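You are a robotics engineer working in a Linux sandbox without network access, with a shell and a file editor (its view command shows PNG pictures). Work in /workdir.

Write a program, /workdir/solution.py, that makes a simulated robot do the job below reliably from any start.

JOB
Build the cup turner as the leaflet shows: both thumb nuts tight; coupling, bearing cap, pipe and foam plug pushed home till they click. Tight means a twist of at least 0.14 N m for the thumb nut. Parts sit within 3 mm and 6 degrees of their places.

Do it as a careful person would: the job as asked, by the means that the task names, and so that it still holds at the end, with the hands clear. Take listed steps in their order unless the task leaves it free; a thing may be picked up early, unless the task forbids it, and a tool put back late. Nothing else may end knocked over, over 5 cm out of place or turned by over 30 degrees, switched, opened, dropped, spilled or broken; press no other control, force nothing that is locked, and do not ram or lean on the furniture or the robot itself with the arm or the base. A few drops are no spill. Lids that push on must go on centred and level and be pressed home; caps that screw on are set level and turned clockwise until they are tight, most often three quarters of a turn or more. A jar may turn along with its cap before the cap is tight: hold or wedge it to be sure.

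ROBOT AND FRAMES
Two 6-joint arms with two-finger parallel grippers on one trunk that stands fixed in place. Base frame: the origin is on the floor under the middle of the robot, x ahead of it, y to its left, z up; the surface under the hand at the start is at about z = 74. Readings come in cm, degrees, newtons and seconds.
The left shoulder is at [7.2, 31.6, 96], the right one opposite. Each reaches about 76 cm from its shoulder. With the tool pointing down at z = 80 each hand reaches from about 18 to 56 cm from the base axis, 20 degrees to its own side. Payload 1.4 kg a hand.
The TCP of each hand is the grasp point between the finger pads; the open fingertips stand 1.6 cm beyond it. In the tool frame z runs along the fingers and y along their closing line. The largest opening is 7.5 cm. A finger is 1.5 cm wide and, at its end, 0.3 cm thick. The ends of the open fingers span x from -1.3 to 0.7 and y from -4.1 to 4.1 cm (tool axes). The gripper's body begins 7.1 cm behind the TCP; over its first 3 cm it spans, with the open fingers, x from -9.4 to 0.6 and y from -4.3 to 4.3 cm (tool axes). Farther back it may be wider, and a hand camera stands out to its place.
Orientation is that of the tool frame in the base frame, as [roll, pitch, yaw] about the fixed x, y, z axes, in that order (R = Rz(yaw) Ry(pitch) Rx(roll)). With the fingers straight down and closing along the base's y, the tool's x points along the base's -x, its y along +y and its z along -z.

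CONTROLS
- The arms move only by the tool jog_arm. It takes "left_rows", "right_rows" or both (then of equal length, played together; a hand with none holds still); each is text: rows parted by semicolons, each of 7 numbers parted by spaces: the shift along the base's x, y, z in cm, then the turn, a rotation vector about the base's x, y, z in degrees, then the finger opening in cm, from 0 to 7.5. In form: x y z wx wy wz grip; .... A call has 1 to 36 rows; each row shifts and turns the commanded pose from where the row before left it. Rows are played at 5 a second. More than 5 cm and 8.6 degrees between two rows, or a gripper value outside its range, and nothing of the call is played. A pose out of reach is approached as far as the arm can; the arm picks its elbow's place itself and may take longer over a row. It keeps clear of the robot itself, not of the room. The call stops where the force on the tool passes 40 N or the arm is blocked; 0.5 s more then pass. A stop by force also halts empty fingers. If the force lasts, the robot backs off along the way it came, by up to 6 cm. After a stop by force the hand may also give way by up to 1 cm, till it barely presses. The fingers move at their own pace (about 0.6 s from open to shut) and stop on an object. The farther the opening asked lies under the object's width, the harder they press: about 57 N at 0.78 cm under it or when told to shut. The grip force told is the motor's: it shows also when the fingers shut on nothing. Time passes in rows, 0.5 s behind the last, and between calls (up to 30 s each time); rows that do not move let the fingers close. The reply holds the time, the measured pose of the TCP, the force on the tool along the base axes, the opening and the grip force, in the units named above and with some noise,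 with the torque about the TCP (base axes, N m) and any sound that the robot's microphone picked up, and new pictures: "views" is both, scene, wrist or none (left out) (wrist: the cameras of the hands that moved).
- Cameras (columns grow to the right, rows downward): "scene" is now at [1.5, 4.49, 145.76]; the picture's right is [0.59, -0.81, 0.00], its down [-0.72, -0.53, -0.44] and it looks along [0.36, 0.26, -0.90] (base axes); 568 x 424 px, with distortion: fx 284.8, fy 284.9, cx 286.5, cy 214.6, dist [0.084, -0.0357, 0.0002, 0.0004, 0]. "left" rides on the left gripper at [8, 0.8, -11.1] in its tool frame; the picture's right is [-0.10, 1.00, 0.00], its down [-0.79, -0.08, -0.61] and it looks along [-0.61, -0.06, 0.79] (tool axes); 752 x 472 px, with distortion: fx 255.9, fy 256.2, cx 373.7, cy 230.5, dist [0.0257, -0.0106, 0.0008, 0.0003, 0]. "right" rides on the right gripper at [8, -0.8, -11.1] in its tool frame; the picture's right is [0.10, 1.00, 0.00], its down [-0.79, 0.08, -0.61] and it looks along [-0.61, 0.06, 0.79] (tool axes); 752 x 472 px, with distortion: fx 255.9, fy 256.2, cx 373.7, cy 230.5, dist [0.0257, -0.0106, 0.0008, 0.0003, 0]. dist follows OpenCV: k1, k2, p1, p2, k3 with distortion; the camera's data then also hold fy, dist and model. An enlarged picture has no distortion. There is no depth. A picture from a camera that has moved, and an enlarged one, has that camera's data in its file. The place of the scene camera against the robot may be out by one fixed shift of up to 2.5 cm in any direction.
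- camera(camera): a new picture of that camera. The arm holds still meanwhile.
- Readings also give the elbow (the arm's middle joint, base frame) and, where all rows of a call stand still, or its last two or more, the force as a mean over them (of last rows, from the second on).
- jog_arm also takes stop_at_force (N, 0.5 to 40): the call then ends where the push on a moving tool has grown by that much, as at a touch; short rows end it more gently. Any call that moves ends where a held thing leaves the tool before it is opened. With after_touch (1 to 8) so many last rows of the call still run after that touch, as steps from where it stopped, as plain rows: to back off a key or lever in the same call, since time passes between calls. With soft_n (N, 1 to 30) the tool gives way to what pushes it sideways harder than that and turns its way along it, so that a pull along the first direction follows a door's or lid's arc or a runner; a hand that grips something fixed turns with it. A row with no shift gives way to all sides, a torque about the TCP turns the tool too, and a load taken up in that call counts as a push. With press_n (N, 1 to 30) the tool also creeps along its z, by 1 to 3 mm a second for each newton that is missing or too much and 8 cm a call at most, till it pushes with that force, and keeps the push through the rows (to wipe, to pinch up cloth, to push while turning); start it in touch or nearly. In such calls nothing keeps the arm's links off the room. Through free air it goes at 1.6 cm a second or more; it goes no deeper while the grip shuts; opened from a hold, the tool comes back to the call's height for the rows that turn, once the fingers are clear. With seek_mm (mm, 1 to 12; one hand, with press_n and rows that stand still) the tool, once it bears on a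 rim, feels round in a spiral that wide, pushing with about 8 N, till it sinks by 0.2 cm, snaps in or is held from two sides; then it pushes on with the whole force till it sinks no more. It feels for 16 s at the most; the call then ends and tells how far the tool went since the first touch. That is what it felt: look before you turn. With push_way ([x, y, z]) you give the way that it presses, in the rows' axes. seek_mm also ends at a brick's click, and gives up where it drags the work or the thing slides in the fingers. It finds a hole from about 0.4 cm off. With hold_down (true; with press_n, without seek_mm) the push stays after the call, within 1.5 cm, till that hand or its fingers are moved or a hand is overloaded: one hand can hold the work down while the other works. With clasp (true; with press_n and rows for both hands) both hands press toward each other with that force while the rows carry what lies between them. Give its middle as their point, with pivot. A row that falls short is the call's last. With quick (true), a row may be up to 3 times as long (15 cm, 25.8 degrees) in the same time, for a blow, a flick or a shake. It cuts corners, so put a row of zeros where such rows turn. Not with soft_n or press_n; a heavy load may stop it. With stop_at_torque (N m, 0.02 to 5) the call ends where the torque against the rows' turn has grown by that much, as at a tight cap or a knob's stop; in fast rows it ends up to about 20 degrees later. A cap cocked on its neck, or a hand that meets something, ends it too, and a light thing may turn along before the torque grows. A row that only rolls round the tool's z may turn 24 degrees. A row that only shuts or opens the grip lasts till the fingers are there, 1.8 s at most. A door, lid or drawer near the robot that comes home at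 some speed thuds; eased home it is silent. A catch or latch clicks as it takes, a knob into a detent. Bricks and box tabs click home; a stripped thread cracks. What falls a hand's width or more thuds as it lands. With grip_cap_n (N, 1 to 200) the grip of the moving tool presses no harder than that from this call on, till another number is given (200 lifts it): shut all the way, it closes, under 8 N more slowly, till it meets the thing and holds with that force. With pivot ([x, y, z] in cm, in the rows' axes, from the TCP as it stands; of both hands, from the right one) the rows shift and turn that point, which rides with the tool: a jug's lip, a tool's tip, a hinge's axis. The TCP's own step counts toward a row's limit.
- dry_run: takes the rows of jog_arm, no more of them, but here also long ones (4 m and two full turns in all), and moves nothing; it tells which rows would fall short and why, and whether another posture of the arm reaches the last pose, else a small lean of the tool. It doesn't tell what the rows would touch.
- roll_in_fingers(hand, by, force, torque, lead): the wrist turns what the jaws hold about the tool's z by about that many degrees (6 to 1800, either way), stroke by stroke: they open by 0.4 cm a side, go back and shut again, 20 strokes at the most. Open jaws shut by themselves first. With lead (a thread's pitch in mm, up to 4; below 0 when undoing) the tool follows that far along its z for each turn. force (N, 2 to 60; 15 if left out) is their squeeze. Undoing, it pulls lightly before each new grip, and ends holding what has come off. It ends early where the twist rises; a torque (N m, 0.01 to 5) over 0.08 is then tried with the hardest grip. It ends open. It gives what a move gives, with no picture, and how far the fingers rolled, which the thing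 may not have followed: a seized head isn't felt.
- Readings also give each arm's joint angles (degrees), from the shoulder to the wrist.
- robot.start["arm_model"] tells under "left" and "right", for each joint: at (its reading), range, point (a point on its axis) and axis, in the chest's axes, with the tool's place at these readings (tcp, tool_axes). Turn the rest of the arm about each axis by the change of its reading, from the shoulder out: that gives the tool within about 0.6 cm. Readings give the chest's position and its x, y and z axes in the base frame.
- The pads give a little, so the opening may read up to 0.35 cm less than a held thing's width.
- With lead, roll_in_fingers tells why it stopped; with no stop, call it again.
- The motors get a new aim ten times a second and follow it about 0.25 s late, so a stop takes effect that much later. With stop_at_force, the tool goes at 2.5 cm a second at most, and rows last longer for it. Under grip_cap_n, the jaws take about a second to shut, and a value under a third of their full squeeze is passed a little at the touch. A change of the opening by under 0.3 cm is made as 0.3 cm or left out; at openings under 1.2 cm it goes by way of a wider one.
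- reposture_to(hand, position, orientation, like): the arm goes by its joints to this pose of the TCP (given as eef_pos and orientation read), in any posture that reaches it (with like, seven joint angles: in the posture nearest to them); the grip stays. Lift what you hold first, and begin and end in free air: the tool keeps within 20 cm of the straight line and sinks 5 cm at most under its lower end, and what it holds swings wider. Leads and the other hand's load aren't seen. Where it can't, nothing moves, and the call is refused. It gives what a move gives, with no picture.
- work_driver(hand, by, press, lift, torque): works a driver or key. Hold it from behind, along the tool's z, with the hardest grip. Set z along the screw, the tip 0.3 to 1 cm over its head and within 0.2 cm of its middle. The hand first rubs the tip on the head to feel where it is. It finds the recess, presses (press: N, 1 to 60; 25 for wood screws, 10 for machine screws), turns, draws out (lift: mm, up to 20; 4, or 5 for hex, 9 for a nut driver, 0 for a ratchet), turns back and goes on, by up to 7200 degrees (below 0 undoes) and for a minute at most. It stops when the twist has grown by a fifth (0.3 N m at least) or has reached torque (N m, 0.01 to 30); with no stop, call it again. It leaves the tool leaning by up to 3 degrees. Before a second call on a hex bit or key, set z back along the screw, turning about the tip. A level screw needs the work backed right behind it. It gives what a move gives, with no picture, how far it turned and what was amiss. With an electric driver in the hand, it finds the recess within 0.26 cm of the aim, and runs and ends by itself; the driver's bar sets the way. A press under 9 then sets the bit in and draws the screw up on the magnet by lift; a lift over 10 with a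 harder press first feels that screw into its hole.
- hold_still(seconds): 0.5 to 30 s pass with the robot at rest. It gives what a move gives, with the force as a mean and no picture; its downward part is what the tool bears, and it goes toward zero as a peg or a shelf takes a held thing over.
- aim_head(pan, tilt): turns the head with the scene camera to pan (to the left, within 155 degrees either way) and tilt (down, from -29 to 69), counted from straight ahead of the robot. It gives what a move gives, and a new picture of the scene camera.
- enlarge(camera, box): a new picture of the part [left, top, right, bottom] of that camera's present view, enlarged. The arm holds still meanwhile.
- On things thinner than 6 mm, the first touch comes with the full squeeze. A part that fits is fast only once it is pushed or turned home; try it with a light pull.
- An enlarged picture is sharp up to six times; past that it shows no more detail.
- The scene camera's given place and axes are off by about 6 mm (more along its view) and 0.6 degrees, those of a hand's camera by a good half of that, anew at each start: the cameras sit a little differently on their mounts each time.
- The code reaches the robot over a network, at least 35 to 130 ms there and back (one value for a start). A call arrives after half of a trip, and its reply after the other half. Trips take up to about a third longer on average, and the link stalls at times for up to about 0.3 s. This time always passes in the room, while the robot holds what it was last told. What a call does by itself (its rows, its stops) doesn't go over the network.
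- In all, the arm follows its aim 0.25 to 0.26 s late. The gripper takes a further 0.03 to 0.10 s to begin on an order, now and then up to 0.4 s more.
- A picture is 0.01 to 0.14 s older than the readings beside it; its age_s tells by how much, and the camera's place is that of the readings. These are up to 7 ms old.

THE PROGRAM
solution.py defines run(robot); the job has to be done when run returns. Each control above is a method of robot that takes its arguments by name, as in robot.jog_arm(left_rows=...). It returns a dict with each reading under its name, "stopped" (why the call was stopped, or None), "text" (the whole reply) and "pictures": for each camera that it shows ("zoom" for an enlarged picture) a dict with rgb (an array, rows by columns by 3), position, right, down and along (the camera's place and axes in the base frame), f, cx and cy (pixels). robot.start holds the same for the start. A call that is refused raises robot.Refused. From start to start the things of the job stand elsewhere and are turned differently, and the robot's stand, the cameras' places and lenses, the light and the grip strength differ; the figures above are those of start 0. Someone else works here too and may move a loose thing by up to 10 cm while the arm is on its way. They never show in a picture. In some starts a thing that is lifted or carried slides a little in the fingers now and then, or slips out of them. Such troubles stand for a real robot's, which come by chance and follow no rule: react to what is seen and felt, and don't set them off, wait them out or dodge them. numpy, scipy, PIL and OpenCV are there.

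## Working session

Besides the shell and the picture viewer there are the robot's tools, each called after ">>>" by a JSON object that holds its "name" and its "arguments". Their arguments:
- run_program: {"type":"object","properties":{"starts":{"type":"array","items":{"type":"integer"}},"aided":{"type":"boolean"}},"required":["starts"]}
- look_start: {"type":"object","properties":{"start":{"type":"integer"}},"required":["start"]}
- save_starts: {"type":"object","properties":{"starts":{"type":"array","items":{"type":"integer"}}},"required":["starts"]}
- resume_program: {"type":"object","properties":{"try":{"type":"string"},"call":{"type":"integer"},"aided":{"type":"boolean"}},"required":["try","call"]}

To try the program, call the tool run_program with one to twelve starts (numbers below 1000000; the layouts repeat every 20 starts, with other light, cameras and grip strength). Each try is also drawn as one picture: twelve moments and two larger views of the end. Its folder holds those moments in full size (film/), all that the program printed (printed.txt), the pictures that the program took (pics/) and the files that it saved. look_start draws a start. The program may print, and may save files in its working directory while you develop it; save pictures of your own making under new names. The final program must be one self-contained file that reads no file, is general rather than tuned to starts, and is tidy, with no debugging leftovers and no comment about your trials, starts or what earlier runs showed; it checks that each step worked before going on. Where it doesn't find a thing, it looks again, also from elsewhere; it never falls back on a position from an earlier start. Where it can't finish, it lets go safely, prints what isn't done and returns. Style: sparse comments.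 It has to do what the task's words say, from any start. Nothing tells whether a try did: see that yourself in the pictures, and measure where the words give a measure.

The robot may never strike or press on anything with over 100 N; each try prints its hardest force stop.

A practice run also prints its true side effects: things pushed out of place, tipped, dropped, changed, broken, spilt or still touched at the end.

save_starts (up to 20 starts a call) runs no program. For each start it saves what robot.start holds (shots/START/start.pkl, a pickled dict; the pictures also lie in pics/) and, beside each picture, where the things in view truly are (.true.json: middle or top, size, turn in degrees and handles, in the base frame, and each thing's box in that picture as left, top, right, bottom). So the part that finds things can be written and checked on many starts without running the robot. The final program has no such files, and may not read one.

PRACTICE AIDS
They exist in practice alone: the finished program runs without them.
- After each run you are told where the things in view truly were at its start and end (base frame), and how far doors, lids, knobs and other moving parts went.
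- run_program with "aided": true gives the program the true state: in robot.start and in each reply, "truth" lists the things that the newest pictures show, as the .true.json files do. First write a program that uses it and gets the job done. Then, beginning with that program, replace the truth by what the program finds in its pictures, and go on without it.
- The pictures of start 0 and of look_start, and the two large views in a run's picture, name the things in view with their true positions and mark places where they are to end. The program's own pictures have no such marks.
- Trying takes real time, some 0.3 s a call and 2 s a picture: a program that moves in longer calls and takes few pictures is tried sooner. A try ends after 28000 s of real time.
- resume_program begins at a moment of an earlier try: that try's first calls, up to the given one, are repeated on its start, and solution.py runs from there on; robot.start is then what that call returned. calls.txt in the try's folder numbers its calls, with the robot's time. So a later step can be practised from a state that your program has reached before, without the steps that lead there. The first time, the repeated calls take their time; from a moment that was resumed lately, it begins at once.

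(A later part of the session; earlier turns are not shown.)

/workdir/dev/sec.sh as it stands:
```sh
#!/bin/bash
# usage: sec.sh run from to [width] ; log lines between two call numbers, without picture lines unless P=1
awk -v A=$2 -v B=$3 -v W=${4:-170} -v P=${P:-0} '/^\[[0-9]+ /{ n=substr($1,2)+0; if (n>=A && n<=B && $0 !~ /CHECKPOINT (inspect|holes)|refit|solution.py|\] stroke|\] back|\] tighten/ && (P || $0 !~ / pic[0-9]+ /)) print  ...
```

```bash
cd /workdir; dev/sec.sh 046_start29 459 900 170 | grep -v "again\|hold \[" | head -120
```

```text
[459 0s] resumed [ 0.02 0.09 -0.06 -0.03 -0. 0.02]
[459 0s] resumed [ 0.03 -0.03 0.04 -0.01 0.01 0.03]
[459 0s] CHECKPOINT coupling
[459 0s] ways coupling target (8 14) ((7.49 left False))
[466 1162s] gripped coupling 2.70 2.59 [ 0.1 0.04 -0.07 0.01 -0. 0.17]
[467 1164s] lifted [ 2.1 -1.9 -0.8] [-0.12 0.2 0.85 0.4 0.21 0. ]
[468 1166s] ways coupling target (1 0) ((5.06 left False))
[475 1189s] try 0 [0. 0. 0.] 1.61
[476 1192s] fed 0.31 [-0.1 -3.2 1. ] [ 0.31 -0.01 0.22]
[476 1192s] touch right 6.33 [-0.14 0.56 -0.81] [ 0.16 -0.8 -0.58]
[481 1207s] press 0 -0.23 [ 0.07 0.01 -0.04] [ 0.6 -1. -0.8] ([ 0.4 -0.1 1.3] [ 0.15 0.39 0.23 0.66 -0.13 0.31])
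[482 1209s] press 2 -0.10 [ 0.03 0. -0.01] [ 0.6 -1.1 -0.7] ([5.2 3.7 5.5] [ 0.07 0.33 0.19 0.48 -0.25 0.25])
[483 1210s] press 4 0.10 [0.04 0.01 0.02] [ 2.3 -4.2 1. ] ([0.3 1. 8. ] [ 0.11 0.2 0.05 0.16 -0.15 0.05])
[484 1212s] press 6 0.37 [-0.02 0. 0.07] [ 0.2 -4.1 -0.3] ([-2.9 -2.7 10.9] [ 0.05 0.18 -0.03 0.04 -0.01 -0.03])
[485 1214s] press 8 0.82 [-0.02 0.01 0.14] [ 2.4 -6.1 1.5] ([-0.9 -0.2 13.3] [ 0.07 0.11 -0.06 -0.16 -0.05 0.06])
[486 1215s] press 8 0.96 [0.01 0.02 0.18] [ 2.1 -8.3 2.6] ([-1.3 -1.7 13.4] [ 0.02 0.16 -0.07 -0.17 0.03 0.12])
[490 1222s] pressed 10 0.96 None False
[495 1227s] coupling sits [ 0.01 0.06 -0.05 0.48 0.16 0.52]
[507 1264s] spanned left 1.78 6.84 [-0.04 0.03 -0.08 -0.05 -0.02 0.2 ] [-1. -0.3 0.5]
[509 1271s] jog_arm heard: snap
[510 1272s] squeezed 24 6.30 [ 0.8 0.2 -2.1] snap
[512 1276s] CHECKPOINT bush
[512 1276s] ways bush target (40 58) ((2.39 left False) (6.21 right False))
[520 1296s] gripped bush 1.82 1.75 [ 0.01 -0.01 -0.13 -0.11 -0.02 0.05]
[521 1298s] lifted [ 0.5 -1.1 -0.8] [-0.13 0.27 0.55 0.71 0.3 -0.11]
[522 1300s] ways bush target (1 0) ((1.00 left False))
[529 1316s] try 0 [0. 0. 0.] 2.66
[530 1319s] fed 1.81 [ 0. -0.9 -0.4] [-0.04 -0.03 1.81]
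[531 1323s] fed -0.01 [-1.2 0.4 2.9] [-0.02 0. -0.01]
[535 1327s] bush sits [-0. 0.04 -0.01 0.33 0.06 0.46]
[535 1327s] CHECKPOINT bearing cap
[538 1333s] inspect bearing cap [ 0.7 0.25 -0.67] ((52.44 1.10 table 90 0) (51.72 1.11 table 89 0) (40.46 0.98 table 9 9) (35.44 0.91 table 175 4))
[541 1341s] inspect bearing cap [ 0.37 0.64 -0.67] ((107.54 1.19 table 90 1) (104.73 1.18 table 89 1) (80.36 1.05 table 8 8) (77.81 1.04 table 172 7))
[544 1346s] holes 0.79 0 0
[545 1346s] holes 0.79 45 0.28
[550 1356s] holes 0.88 0 0
[551 1356s] holes 0.88 20 0.73
[551 1356s] ways bearing cap target (7 0) ()
[551 1356s] ways bearing cap outlet (7 0) ((26.95 left True))
[561 1382s] gripped bearing cap 1.40 1.33 [ 0.01 -0.06 -0.12 -0. 0.1 0.16]
[562 1384s] lifted [ 2.7 0.5 -1.3] [-0.01 -0.03 0.73 -0.27 -0.11 0. ]
[563 1386s] ways bearing cap target (1 0) ()
[563 1386s] ways bearing cap outlet (1 0) ((21.86 left True))
[574 1419s] gripped bearing cap 1.20 1.05 [ 0.01 0.11 -0.15 -0.23 0.19 0.01]
[577 1428s] ways bearing cap target (0 1) ()
[577 1428s] ways bearing cap outlet (0 1) ((12.12 right False))
[585 1446s] ways bearing cap target (3 3) ((9.51 left False))
[598 1483s] gripped bearing cap 1.20 1.05 [-0.03 0.08 0.03 0.29 0.15 0.12]
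[599 1484s] lifted [ 3.2 -2.7 -0.9] [-0.23 0.22 0.33 0.34 0.61 0.1 ]
[600 1486s] ways bearing cap target (1 0) ((3.52 left False))
[612 1520s] try 0 [0. 0. 0.] 1.27
[613 1524s] fed 0.92 [-2.5 1.3 8.8] [0.09 0.11 0.92]
[614 1526s] try 1 [-0.04 0.04 -0. ] 1.10
[615 1529s] fed 1.02 [-3.1 -0.1 8.9] [0.14 0.54 1.02]
[616 1531s] try 2 [ 0.01 -0.08 0. ] 1.29
[617 1535s] fed 0.00 [ 0.4 -0.5 1.2] [-0.02 -0.09 0. ]
[621 1539s] bearing cap sits [-0.04 -0.08 -0.1 0.26 -0.33 -0.77]
[621 1539s] touch left 3.40 [ 0.31 -0.25 -0.92] [-0.93 0.1 -0.34]
[627 1558s] press 0 -0.21 [ 0.09 -0.09 -0. ] [ 1.1 -0.3 0.9] None
[628 1559s] press 2 -0.19 [ 0.07 -0.09 -0. ] [1.2 0.5 2.1] None
[629 1561s] press 4 -0.13 [ 0.04 -0.13 -0. ] [1.3 0.9 2.5] None
[630 1562s] press 6 -0.09 [ 0.03 -0.08 -0. ] [ 0.1 -0.2 5.4] None
[631 1564s] press 8 -0.07 [ 0.03 -0.04 -0. ] [0.6 0.3 8.2] None
[632 1566s] press 10 -0.03 [ 0.03 0.03 -0. ] [ 0.3 -0.1 9.7] None
[633 1567s] press 12 0.00 [0.01 0.08 0. ] [-0.1 0.7 11.8] None
[634 1569s] press 14 0.02 [0.02 0.03 0. ] [ 0.7 -0.3 14.5] None
[635 1570s] press 16 0.04 [-0.03 0.07 0. ] [ 0.9 0.4 15.3] None
[636 1572s] press 18 0.06 [-0.05 -0.02 0. ] [-0.6 0.7 17.5] None
[637 1574s] press 20 0.07 [-0.1 0.06 0. ] [ 0. -0.7 19.2] None
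[638 1576s] press 22 0.11 [-0.14 0.09 0. ] [-0.3 0.1 20.4] None
[642 1582s] pressed 24 0.11 None False
[643 1584s] TROUBLE the bearing cap does not click
[644 1585s] touch left 3.41 [ 0.31 -0.25 -0.92] [-0.94 0.1 -0.34]
[648 1592s] press 0 -0.17 [ 0. -0.15 -0. ] [-1.2 -0.8 1.2] None
[649 1593s] press 2 -0.18 [ 0.02 -0.04 -0. ] [0. 0.1 3. ] None
[650 1595s] press 4 -0.14 [ 0. -0. -0.] [-1.1 0. 4.7] None
[651 1596s] press 6 -0.13 [-0.01 0.03 0. ] [-0.1 0.5 6.6] None
[652 1598s] press 8 -0.10 [-0.03 -0.02 0. ] [ 1.6 -0.3 9.7] None
[653 1600s] press 10 -0.05 [-0.04 0.07 0. ] [-0.8 0.2 10.2] None
[654 1601s] press 12 -0.03 [-0.06 -0.01 0. ] [ 1.6 -0.2 12.9] None
[655 1603s] press 14 -0.01 [-0.09 -0.06 0. ] [-1.5 -0.2 14. ] None
[656 1604s] press 16 0.02 [-0.09 -0.05 0. ] [-0.5 0.1 16.2] None
[657 1606s] press 18 0.05 [-0.15 -0.07 0. ] [-1.3 -0.4 18. ] None
[658 1608s] press 20 0.07 [-0.13 0.01 0. ] [-0.4 0.1 20.1] None
[659 1609s] press 22 0.22 [-0.34 0.01 0. ] [-0.4 -0.2 22.9] None
[660 1611s] press 24 0.41 [-0.48 0.01 0.01] [-0.3 0.2 24. ] None
[664 1617s] pressed 26 0.41 None False
[665 1619s] TROUBLE the bearing cap does not click
[666 1620s] ways bearing cap target (35 6) ((4.70 left False) (18.76 right False))
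[673 1632s] gripped bearing cap 1.20 1.05 [ 0.05 0.03 0.09 0.17 -0.08 0.12]
[674 1633s] lifted [ 1.1 0.4 -0.1] [-0.08 0.11 0.98 -0.01 0.1 0.02]
[675 1635s] ways bearing cap target (1 0) ((2.65 left False))
[688 1664s] try 0 [0. 0. 0.] 1.35
[689 1667s] fed 1.03 [ 1.6 -0.4 8.1] [0.14 0.17 1.03]
[690 1669s] try 1 [-0.04 0.04 -0. ] 1.19
[691 1672s] fed 0.00 [ 0.8 -0.5 1.4] [-0.03 -0.03 0. ]
[695 1677s] bearing cap sits [-0.02 -0.04 -0.09 -0.81 -0.03 -0.4 ]
[695 1677s] touch left 3.40 [ 0.31 -0.26 -0.91] [-0.94 0.09 -0.34]
[701 1694s] press 0 -0.24 [ 0.21 0.02 -0. ] [-0.3 -0.2 0.9] None
[702 1696s] press 2 -0.22 [ 0.09 0.14 -0. ] [-1.3 -1. 1.2] None
[703 1697s] press 4 -0.18 [ 0.05 0.02 -0. ] [-1.3 0.3 2.8] None
[704 1699s] press 6 -0.17 [ 0.07 0.08 -0. ] [0.5 0. 5.5] None
[705 1701s] press 8 -0.14 [ 0.04 0.11 -0. ] [ 1.6 -0.4 7. ] None
[706 1702s] press 10 -0.09 [ 0.03 0.07 -0. ] [ 0.4 -0.2 8.8] None
[707 1704s] press 12 -0.06 [ 0.01 0.1 -0. ] [ 0.2 0.5 11.5] None
[708 1705s] press 14 -0.02 [-0.01 0.1 -0. ] [ 0.2 -0.6 14.8] None
[709 1707s] press 16 0.01 [-0.06 0.05 0. ] [-1.3 1.1 14.6] None
[710 1709s] press 18 0.04 [-0.09 0.07 0. ] [-0.6 0.1 15.7] None
[711 1710s] press 20 0.06 [-0.12 0.08 0. ] [-1. 1.1 19. ] None
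[712 1712s] press 22 0.06 [-0.14 0.06 0. ] [ 0.8 1.9 20.7] None
[713 1714s] press 24 0.22 [-0.38 0.04 0. ] [ 1.1 0.9 21.9] None
[717 1720s] pressed 26 0.22 None False
[718 1721s] TROUBLE the bearing cap does not click
[718 1721s] 
```

```bash
cd /workdir; ls; wc -l src/*.py; cat src/l_push.py
```

```text
dev
pics
runs
shots
solution.py
src
start0
   103 src/a_geom.py
   164 src/b_mesh.py
   192 src/c_parts.py
   329 src/d_vision.py
   199 src/e_arm.py
   224 src/f_scene.py
   137 src/h_move.py
   358 src/hh_find.py
   117 src/i_plan.py
   423 src/j_hand.py
   106 src/k_nut.py
   160 src/l_push.py
   200 src/m_job.py
  2712 total


# ---------------------------------------------------------------- push fits

# A hand at the pose T that pushes along way, at a point given in the tool's frame
Push = namedtuple('Push', 'arm T point way')


class Pusher(Screwer):
    def stance(self, arm, node, point, way, turns, opening):
        """The cost and pose of fingertips that push that way at a point; all is in the node's frame."""
        tips = np.outer(np.clip(5 * turns[:, :3, 0] @ way, -0.4, 0.4), X) + TIP * Z
        local = shifted(turns, point - np.einsum('kij,kj->ki', turns[:, :3, :3], tips))
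        poses, ahead = node.T @ local, node.T[:3, :3] @ way
        q = arm.readings_for(poses)
        lead = arm.give(q, apply(node.T, point), 25 * ahead)
        ease = np.minimum(arm.ease(poses), arm.ease(poses @ BACK_OFF))
        ease = np.minimum(ease, np.nan_to_num(np.minimum(q + lead - LOW, HIGH - q - lead).min(1)))
        cost = np.where(ease > 3, np.abs(np.nan_to_num(lead)).max(1) / 2 + 25 / np.maximum(ease, 1), np.inf)
        room, hand = self.room(arm), arm.hand_balls(opening)
        for k in np.argsort(cost)[:np.isfinite(cost).sum()]:
            if TRUNK.clearance(moved(arm.forward(q[k] + lead[k]), hand)) > 0 and all(
                    self.clearance(arm, room, arm.readings_for(T), hand[hand[:, 2] < top]) > 0.5
                    for T, top in ((poses[k], -1), (shifted(poses[k], -2.5 * ahead), 2), (poses[k] @ BACK_OFF, 2))):
                return cost[k], local[k]
        return np.inf, None

    def touch(self, arms, node, point, way, turns, opening):
        """Sets the fingertips of one of the arms before a point of node, ready to push."""
        stances = {arm: self.stance(arm, node, point, way, turns, opening) for arm in arms}
        arm = min(arms, key=lambda a: stances[a][0])
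        (cost, local), ahead = stances[arm], node.T[:3, :3] @ way
        if cost == np.inf:
            raise Trouble(f'no hand can push on the {node.name}')
        say('touch', arm.side, cost, (node.T @ local)[:3, 2], (node.T @ local)[:3, 0])
        if len(arms) > 1:
            self.park(self.other(arm))
        self.travel(arm, shifted(node.T @ local, -2.5 * ahead), max(opening, 1))
        self.register(self.picture(arm.side))
        arm.order, arm.exit = opening, -3 * ahead
        self.shake(arm, arm.line(shifted(node.T @ local, -0.6 * ahead), 0.6), 5)
        return Push(arm, node.T @ local, apply(inv(local), point), ahead)

    def hold_base(self, arm):
        turns = np.array([a @ b for a in about(1, np.arange(130, 231, 5)) for b in HALF_TURN])
        with contextlib.suppress(Trouble):
            return self.touch([arm], self.things['base'], (11, 0, 2.1), -Z, turns, WIDEST)
        return self.touch([arm], self.things['base'], (13.8, 0, 2.1), -Z, turns, WIDEST)

    def on_axis(self, arm, thing, x):
        """Shut fingers before an end face."""
        turns = np.array([a @ b @ c for a in about(2, np.arange(-45, 46, 15) + 180 * (x > 0))
                          for b in about(1, np.arange(90, 151, 10)) for c in about(2, np.arange(0, 360, 45))])
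        return self.touch([arm], thing, (x, 0, 0), -np.sign(x) * X, turns, 0)

    def on_top(self, cap):
        """Shut fingers over the middle of the cap."""
        turns = np.array([a @ b @ c for a in about(2, np.arange(0, 360, 20))
                          for b in about(1, np.arange(156, 181, 4)) for c in about(2, np.arange(0, 360, 30))])
        return self.touch(self.arms, cap, (0, 0, 0.7), -Z, turns, 0)

    def bear(self, loads):
        """Has each hand push with its force; tells why that was stopped, if it was."""
        paths = {}
        for push, force in loads:
            q = push.arm.readings_for(push.T)
            if np.isnan(q).any():
                raise Trouble('a pose is out of reach')
            paths[push.arm] = q + push.arm.give(q, apply(push.T, push.point), force * push.way) + tremor(1, 4)
        return self.jog(paths)

    def press(self, push, thing, most, brace=None):
        """Pushes ever harder, while the other hand keeps pace, till the part clicks or that force is reached."""
        arm, way, seat = push.arm, push.way, SEATS[thing.name]

        def bear(force, depth):
            loads = [(push._replace(T=shifted(push.T, depth * way)), force)]
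            if brace:
                loads.append((brace, min(2 * force, 5 + 0.9 * force) if brace.way[2] < -0.7 else max(force - 1, 0)))
            return self.bear(loads)

        force, gone = 0, 0
        stopped = bear(0, 0.15)
        while not (stopped or self.clicked()) and force < most:
            miss = apply(arm.T, push.point) - apply(push.T, push.point)
            say('press', force, miss @ way, miss - (miss @ way) * way, arm.force, brace and (brace.arm.force, gap(brace.T, brace.arm.T)))
            force, gone = force + 2 * (miss @ way - gone < 0.3), miss @ way
            if gone > seat.proud + seat.within + 0.8 + 0.05 * force or norm(miss - gone * way) > 1.5:
                break
            stopped = bear(force, gone + 0.12)
        for share in (0.6, 0.25, 0):
            stopped = stopped or bear(share * force, gone - 0.04 * (1 - share) * force)
        say('pressed', force, gone, stopped, self.clicked())

    def brace(self, arm):
        """Sets the other hand so that the work stays put under this arm's push along the pipe."""
        if arm is self.right:
            return self.on_axis(self.left, self.things['motor'], -1.7)
        return self.hold_base(self.right)

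    def press_held(self, arm, thing, opening):
        """Pushes the pipe home, or the coupling so far onto the shaft that it stays there."""
        seat, half_way = SEATS[thing.name], thing.name == 'coupling'
        if not self.clicked():
            brace, tilt = self.brace(arm), turn(-LEAN * half_way * self.seat(thing)[0][:3, 1])
            tip = apply(thing.T, seat.tip)
            T = pose(tip) @ tilt @ pose(-tip) @ arm.T
            push = Push(arm, T, thing.local[:3, 3], tilt[:3, :3] @ self.seat(thing)[1])
            self.press(push, thing, seat.force + self.whim, brace)
        self.leave(self.other(arm))
        if not (half_way or self.clicked()):
            raise Trouble(f'the {thing.name} does not click')
        self.release(arm, thing, opening, 0.55 * (not self.clicked()))

    def squeeze_home(self, coupling):
        """Squeezes the motor and the coupling between the fingers of one hand."""
        upright, width = self.things['motor upright'], 6.35 + max(self.short(coupling), 0.3)
        holds = grips((width / 2 - 1.2, 0, 7.5), X, min(width, 7), (0,))
        options = [(Station(arm, holds, upright.T[None], 2 * Z, self.room(arm, (coupling, self.other(arm))),
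                            (0.3,)).cheapest()[2], arm) for arm in self.arms]
        grip, arm = min(options, key=lambda option: option[0].cost)
        if grip.T is None:
            raise Trouble('no hand can span the motor and the coupling')

        def at(height, back):
            return upright.T @ pose((2.55 - back - grip.T[0, 3], 0, 0)) @ grip.T @ pose(-height * Z)

        self.park(self.other(arm))
        self.travel(arm, at(7, 0.6), WIDEST)
        self.expect(coupling, self.picture(arm.side))
        arm.exit = -7 * arm.T[:3, 2]
        self.slide(arm, at(4.8, 0.6))
        self.close_look(arm.side, apply(upright.T, (2, 0, 7.5)), 4)
        self.settle(arm, at(3.5, 0.5), 0.15)
        self.settle(arm, at(3.4, 0), 0.1)
        self.feed(arm, at(0, 0), 0 * Z)
        say('spanned', arm.side, grip.cost, width, gap(at(0, 0), arm.T), arm.force)
        if norm(gap(at(0, 0), arm.T)[:3]) < 0.8:
            self.slide(arm, at(0, 0.55), 0.3)
            for force in (24, 36, 200):
                if not self.clicked():
                    self.fingers(arm, 0, grip_cap_n=force)
                    self.jog({arm: [arm.aim] * 3})
                    say('squeezed', force, arm.opening, arm.force, self.sounds)
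        self.fingers(arm, WIDEST, grip_cap_n=200)

    def press_loose(self, thing):
        """Pushes a part home that stands before its seat by itself."""
        most = SEATS[thing.name].force + self.whim
        if thing.name == 'coupling':
            self.squeeze_home(thing)
        elif thing.name == 'bearing cap':
            self.press(self.on_top(thing), thing, most)
        else:
            self.park(self.left)
            self.press(self.on_axis(self.right, thing, 2.8), thing, most, self.brace(self.right))
        for arm in self.arms[::-1]:
            self.leave(arm)
        if not self.clicked():
            raise Trouble(f'the {thing.name} does not click')
```

```bash
cd /workdir; cat src/m_job.py; cat dev/t8.py; cat dev/t9.py | head -60
```

```text
# ---------------------------------------------------------------- the job

# The base is lifted by the rib between its middle slot and its recess.
RIB = [Grip(pose((1.52, 0, 1.74 + 0.3 * abs(np.sin(lean * RAD))), rot(lean * X) @ rot(90 * Z) @ rot(180 * Y)) @ flip
            @ pose(-TIP * Z), 2.76, abs(lean) / 6, 3.7) for lean in (0, -12, 12, -24, 24) for flip in HALF_TURN]
FOOT = balls([(x, y, 1) for x in np.linspace(-15, 15, 21) for y in np.linspace(-6, 6, 9)], 0)
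WEIGHT = 4  # of the base, in N


def awkward(T):
    """How badly poses of the base suit the arms: it is best across the robot, with the motor's end on the left."""
    yaw = wrap(np.arctan2(T[..., 1, 0], T[..., 0, 0]) / RAD + 90)
    x, y = T[..., 0, 3], T[..., 1, 3]
    stretch = np.maximum(np.hypot(x - 6, y + 19) - 55.5, 0)
    return np.abs(yaw) / 8 + ((x - 36) / 6) ** 2 + ((y - 16) / 14) ** 2 + stretch ** 2


def flights(start, end, clutter):
    """Ways to carry the base over the clutter from one level pose to another, the lowest first."""
    step = gap(start, end)
    for height, yaw in itertools.product((1.5, 3, 5, 8), (step[5], step[5] - 360 * np.sign(step[5]))):
        shares = np.linspace(0, 1, int(abs(yaw) / 4.5 + norm(step[:3])) + 2)
        level = [nudged(start, np.r_[k * step[:3] + height * Z, 0, 0, k * yaw]) for k in shares]
        if all(clutter.clearance(moved(shifted(T, -1.5 * Z), FOOT)) > 0.7 for T in level):
            rises = np.arange(0.3, height, 0.3)
            yield np.array([shifted(start, h * Z) for h in rises] + level + [shifted(end, h * Z) for h in rises[::-1]])


class Builder(Pusher):
    def __init__(self, robot):
        super().__init__(robot)
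        self.base, self.done = self.things['base'], []

    def strays(self):
        return [part for part in self.known() if part.name in SEATS and part.name not in HOLDERS]

    def flight(self, arm, grip, T):
        """The poses by which an arm with that grip can carry the base to T, if it can."""
        room, hand = self.room(arm, (self.base, self.other(arm))), arm.hand_balls(grip.opening)
        for poses in flights(self.flat(self.base.T), T, Solids(self.clutter((self.base,)))):
            q = arm.readings_for(poses @ grip.T)
            if (arm.ease(poses @ grip.T).min() > 5 - 2 * bool(arm.held) and np.abs(np.diff(q, axis=0)).max() < 20
                    and all(self.clearance(arm, room, p, hand) > 0.8 - 0.3 * bool(arm.held) for p in q[::3])):
                return poses

    def flat(self, T):
        return pose((*T[:2, 3], self.table.T[2, 3]), rot(heading(T[:3, 0]) * Z))

    def base_move(self):
        """A better place for the base, with the arm and grip that can bring it there."""
        (low, high), now, clutter = self.span(), self.flat(self.base.T), Solids(self.clutter((self.base,)))
        limit = awkward(now) - 1 if clutter.clearance(moved(now, FOOT)) > 0.1 else np.inf
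        if limit < 1.5:
            return None
        spots = [(x, y, now[2, 3]) for x in np.arange(self.front() + 7, 50, 1.5) for y in np.arange(low + 38, high - 38, 0.7)]
        places = shifted(np.repeat(about(2, np.r_[-120:-60:5, -60:240:15])[:, None], len(spots), 1), spots).reshape(-1, 4, 4)
        places = np.array([now] + [T for T in places[awkward(places) < limit] if moved(T, FOOT)[:, 0].min() > self.front() - 2])
        gaps = np.array([clutter.clearance(moved(T, FOOT), 2.5) for T in places])
        costs = awkward(places) + np.where(gaps > 1, 2.5 - gaps, np.inf)
        for part in self.strays():
            costs += 3 * np.exp(-(norm((places @ pose((-11.5, 0, 0)) - part.T)[:, :3, 3], axis=1) / 10) ** 2)
        options = []
        for arm, grip in itertools.product(self.arms, RIB):
            ease = np.minimum(arm.ease(places @ grip.T), arm.ease(places @ grip.T @ BACK_OFF))
            extra = grip.cost + self.whim * self.belief.random.random()
            options += [(cost + extra, arm, grip, T) for cost, T, e in list(zip(costs, places, ease))[1:]
                        if cost < np.inf and min(e, ease[0]) > 5]
        options.sort(key=lambda option: option[0])
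        return next((option[1:] for option in options if self.flight(*option[1:]) is not None), None)

    def drop_base(self, arm):
        """Lowers the base onto the table and lets go of it."""
        with contextlib.suppress(Trouble):
            self.feed(arm, shifted(self.flat(self.base.T), -0.1 * Z) @ inv(self.base.local), 0 * Z)
        self.let_go(arm, RIB[0].opening)
        self.deposit(self.base, self.table, self.flat(self.base.T), (0.5, 0.5, 0.03, 0.2, 0.2, 3), arm)
        self.leave(arm)

    def place_base(self):
        """Turns and shifts the base, if need be, till both hands can work on it."""
        base = self.base
        for _ in range(5):
            self.locate(base)
            move = self.base_move()
            say('base', base.T[:2, 3], heading(base.T[:3, 0]), awkward(base.T), move and (move[0].side, move[1].cost, move[2][:2, 3], heading(move[2][:3, 0])))
            if not move:
                return
            arm, grip, T = move
            self.park(self.other(arm))
            self.take(arm, base, grip)
            poses = self.flight(arm, grip, T)
            if poses is not None:
                tools, borne = poses @ inv(base.local), np.clip(2 * (poses[:, 2, 3:] - T[2, 3]), 0, 1)
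                q = arm.readings_for(tools)
                self.follow(arm, q + borne * arm.give(q, tools[:, :3, 3], WEIGHT * Z))
            self.drop_base(arm)
            self.expect(base, self.picture(arm.side))

    def fit(self, thing):
        """Does one step of the leaflet, going on from wherever the part is."""
        seat, arm, nut = SEATS[thing.name], None, 'nut' in thing.name
        loose = seat.force and thing.name != 'pipe'
        self.locate(self.base)
        if not (self.clicked() or thing.fitted and (nut or loose and self.whim % 3 < 2)):
            arm, twin, opening = self.fetch(thing, [self.right] if thing.name == 'pipe' else self.arms)
            self.insert(arm, thing, twin)
            if nut:
                arm = self.start_nut(arm, thing, opening)
            elif thing.name in ('coupling', 'pipe'):
                self.press_held(arm, thing, opening)
            else:
                self.release(arm, thing, opening, seat.proud * (not self.clicked()))
        if nut:
            self.screw(arm, thing)
        elif seat.force and not self.clicked():
            self.press_loose(thing)
        if loose or not thing.known:
            self.put(thing, self.things[seat.host], self.seat(thing)[0], spread(0.1, 1.5))
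        thing.fitted = True

    def recover(self):
        """Frees the hands after a mishap."""
        self.call('hold_still', seconds=1)
        for arm in self.arms:
            thing = arm.held
            if thing and (arm.opening < arm.hold - 0.6 or self.clicked()):
                self.put(thing, self.table, thing.T, spread(0, 0))
                arm.held, thing.known, thing.item = None, False, Item(thing.shape.mesh, thing)
                arm.exit = None if arm.exit is None else -4.5 * arm.T[:3, 2]
            if not arm.held and arm.order < arm.opening - 0.3:
                self.fingers(arm, arm.opening + 1, grip_cap_n=200)
        for arm in sorted(self.arms, key=lambda a: a.held is not None):
            with contextlib.suppress(Trouble):
                self.drop_base(arm) if arm.held is self.base else self.leave(arm)

    def attempt(self, step, *arguments):
        for self.whim in range(6):
            try:
                return step(*arguments)
            except Trouble as trouble:
                say('TROUBLE', trouble)
                reason = trouble
                self.recover()
        raise reason

    def prepare(self):
        self.attempt(self.survey)
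        checkpoint(self, 'surveyed')
        self.attempt(self.place_base)
        for part in self.strays():
            if norm((part.T - self.base.T)[:2, 3]) < 26:
                self.attempt(self.make_way, part)

    def build(self):
        for name in list(SEATS)[len(self.done):]:
            checkpoint(self, name)
            self.sounds = ''
            self.attempt(self.fit, self.things[name])
            self.done.append(name)

    def lay_down(self, arm):
        """Puts a held part on a free spot, or else lowers it where it is."""
        thing = arm.held
        station = self.shelf(thing, [])(arm, thing, self.picks(arm, thing))
        _, place, grip = station.cheapest()
        with contextlib.suppress(Trouble):
            if place is not None:
                self.put_down(arm, thing, station.places[place], grip.opening)
        if arm.held:
            room, rows, depth = self.room(arm), moved(arm.T, self.load(arm, arm.opening)), 0
            while depth < 30 and room.clearance(moved(pose(-depth * Z), rows)) > 0.4:
                depth += 0.3
            with contextlib.suppress(Trouble):
                self.slide(arm, shifted(arm.T, -depth * Z))
            self.let_go(arm, arm.width + 1)
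            thing.known = False

    def retire(self):
        """Empties the hands and takes them away from the work."""
        for arm in self.arms:
            with contextlib.suppress(Trouble):
                if arm.held:
                    self.lay_down(arm)
                self.leave(arm)
        for arm in self.arms:
            with contextlib.suppress(Trouble):
                self.park(arm)


def run(robot):
    builder = Builder(robot)
    try:
        builder.prepare()
        builder.build()
    except Trouble as trouble:
        print(f'Stopped, as {trouble}. Not done:', ', '.join(list(SEATS)[len(builder.done):]))
    finally:
        builder.retire()
def main(robot):
    s = begin(robot, Builder)
    try:
        if not s.done and 'RESUME' not in globals(): s.prepare()
        elif not s.done and globals().get('PREP'):
            s.survey = lambda: None; s.prepare()
        s.build()
    except Trouble as t:
        say('GAVE UP', t); print('GAVE UP', t)
    finally:
        print(f"t={DEV['t']:.0f}", 'done:', len(s.done), 'troubles:', DEV.get('troubles'))
    s.retire()
def tr(s, cam):
    r = s.robot.camera(camera=cam)
    t = r.get('truth') or s.call('hold_still', seconds=0.5).get('truth')
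    d = {x['name']: x for x in t}; b = s.base.T; out = []
    for n in ('shaft coupling', 'geared motor', 'motor upright', 'clamp bar', 'turner base'):
        if n in d: out.append(f"{n.split()[-1]} {apply(inv(b), np.array(d[n]['centre']))} t{d[n].get('tilt')}")
    if 'shaft coupling' in d and not DEV.get('shown'): DEV['shown'] = 1; say(d['shaft coupling'])
    return ' '.join(out)
def main(robot):
    s = begin(robot, Builder); th = s.things['coupling']; s.sounds = ''; s.whim = 0
    arm, twin, opening = s.fetch(th, s.arms)
    say('before', tr(s, arm.side))
    s.insert(arm, th, twin)
    say('fed', tr(s, arm.side))
    brace = s.brace(arm)
    tilt = turn(-LEAN * s.seat(th)[0][:3, 1]); tip = apply(th.T, SEATS[th.name].tip)
    T = pose(tip) @ tilt @ pose(-tip) @ arm.T; way = tilt[:3, :3] @ s.seat(th)[1]
    say('tool', arm.T[:3, :3].T, th.local)
    def go(force, up=0, pitch=0):
        gone = gap(T, arm.T)[:3] @ way; c = th.T[:3, 3]
        U = pose(c) @ turn(-pitch * s.seat(th)[0][:3, 1]) @ pose(-c) @ shifted(T, (gone + 0.12) * way + up * Z)
        st = s.bear([(Push(arm, U, th.local[:3, 3], way), force), (brace, min(2 * force, 5 + 0.9 * force, 15))])
        say('F', force, up, pitch, gap(T, arm.T)[:3] @ way, arm.force, brace.arm.force[2], st or '', s.sounds, tr(s, arm.side))
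        return st or s.clicked()
    for a in [(0,), (3,), (5,), (7,), (9,), (11,), (13,), (15,), (17,), (17, 0.3), (17, 0.6), (17, 0.9), (17, 1.3), (17, 0.6, 4), (17, 0.6, 8), (17, 0.6, -4), (19, 0.6), (21, 0.6)]:
        if go(*a): break
    for f in (10, 4, 0): go(f)
```

```bash
cd /workdir; ls start0 start0/pics; ls runs | tail -15; ls runs/046_start29 | head -40
```

```text
start0:
pics

start0/pics:
000_left.json
000_left.png
000_right.json
000_right.png
000_scene.json
000_scene.png
041_start11
041_start16
041_start6
042_start20
042_start22
042_start25
042_start26
042_start28
042_start29
042_start31
042_start36
043_start29
044_start29
045_start29
046_start29
calls.txt
ck_459.pkl
ck_512.pkl
ck_535.pkl
ck_538.pkl
ck_541.pkl
ck_544.pkl
ck_545.pkl
ck_550.pkl
ck_551.pkl
film
film.png
log.pkl
log.txt
pics
printed.txt
solution.py
spy01.pkl
spy02.pkl
spy03.pkl
spy04.pkl
spy05.pkl
spy06.pkl
start.pkl
v088.jpg
v089.jpg
v090.jpg
v091.jpg
v092.jpg
v093.jpg
v094.jpg
v095.jpg
v096.jpg
v097.jpg
v098.jpg
v099.jpg
v100.jpg
v101.jpg
v102.jpg
v103.jpg
```

```bash
cd /workdir; grep -n "def read_holes" -A48 src/hh_find.py; grep -n -i "cap" src/c_parts.py src/j_hand.py src/hh_find.py | head -50
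```

```text
285:    def read_holes(self, cap):
286-        """Tells the cap's underside from its top by the widened mouths of its holes."""
287-        sights, odds = [], []
288-        while len(odds) < 60 and len(sights) < 3:
289-            normal = cap.T[:3, 2]
290-            camera, sight = self.look_at(cap, 21, 62 if abs(normal[2]) < 0.7 else 25, normal * (1, 1, 0), sights)
291-            sights.append(sight)
292-            self.register(self.picture(camera))
293-            flip = turn(180 * Y * (sight @ normal < 0))
294-            for y in (-3, 3) * bool(abs(sight @ normal) > 0.5):
295-                pic = self.picture(camera, apply(cap.T, (0, y, 0)) + 1.2 * CUBE, 0)
296-                self.register(pic)
297-                spy('holes', self, cap, pic, sight)
298-                track = Track(pic, Item(cap.shape.mesh, cap, flip), self.items(), 4)
299-                if track.count:
300-                    track.scan(3)
301-                    found = track.match(1.1)[1][(np.abs(track.local[:, :2]) < (0.5, 3.6)).all(1)]
302-                    odds += list((found - 0.25) * np.sign(sight @ normal))
303-                    say('    holes', sight @ normal, len(found), np.mean(found) if len(found) else 0)
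304-        if sum(odds) < 0:
305-            cap.local = cap.local @ turn(180 * Y)
306-
307-    def outlooks(self, near):
308-        """Brings one camera after another to a new view of the work, and names it."""
309-        sights = {}
310-        for _ in range(3):
311-            low, high = self.span()
312-            middle = np.array([38, (low + high - 3) / 2, 76])
313-            spots = [board.T[:3, 3] for board in self.boards()] if len(self.boards()) > 1 else []
314-            spots += [middle + (dx, dy, 0) for dx in (-8, 10) for dy in (30, -30, 0)]
315-            for k, spot in enumerate([near] * (near is not None) + [None] + spots):
316-                if spot is None:
317-                    for arm in self.arms:
318-                        self.park(arm)
319-                    self.aim_head(middle)
320-                    yield 'scene'
321-                    continue
322-                try:
323-                    camera, sight = self.look_at(None, 36, 22 + 12 * len(sights.setdefault(k, [])), Z, sights[k], spot)
324-                except Trouble:
325-                    continue
326-                sights[k].append(sight)
327-                yield camera
328-
329-    def confirm(self, thing):
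330-        """Whether a thing that was found from afar is really there."""
331-        if thing.known and thing.doubtful:
332-            try:
333-                self.inspect(thing)
src/c_parts.py:190:        'bush': make_bush(), 'drip tray': make_tray(), 'bearing cap': beam(1.2, 8, 1.4, 3.0, 0.31, 0.41, 'red'),
src/j_hand.py:18:    'bearing cap': Seat('pipe upright', (0, 0, 9.7), -Z, [1.0], (0, 0, -0.7), (0.1, 0.1, 0), 0.15, 0.3, 24),
src/j_hand.py:200:        self.fingers(arm, (grip.width - 1.2) * soft, grip_cap_n=200)
src/j_hand.py:218:        self.fingers(arm, opening, grip_cap_n=200)
src/j_hand.py:369:        if all_eyes or thing.name == 'bearing cap':
src/hh_find.py:277:                others = [m for m, f in rivals[1:] if thing.name != 'bearing cap' or shape.apart(f.T, best.T) < 160]
src/hh_find.py:282:            if thing.name == 'bearing cap':
src/hh_find.py:285:    def read_holes(self, cap):
src/hh_find.py:286:        """Tells the cap's underside from its top by the widened mouths of its holes."""
src/hh_find.py:289:            normal = cap.T[:3, 2]
src/hh_find.py:290:            camera, sight = self.look_at(cap, 21, 62 if abs(normal[2]) < 0.7 else 25, normal * (1, 1, 0), sights)
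src/hh_find.py:295:                pic = self.picture(camera, apply(cap.T, (0, y, 0)) + 1.2 * CUBE, 0)
src/hh_find.py:297:                spy('holes', self, cap, pic, sight)
src/hh_find.py:298:                track = Track(pic, Item(cap.shape.mesh, cap, flip), self.items(), 4)
src/hh_find.py:305:            cap.local = cap.local @ turn(180 * Y)
```

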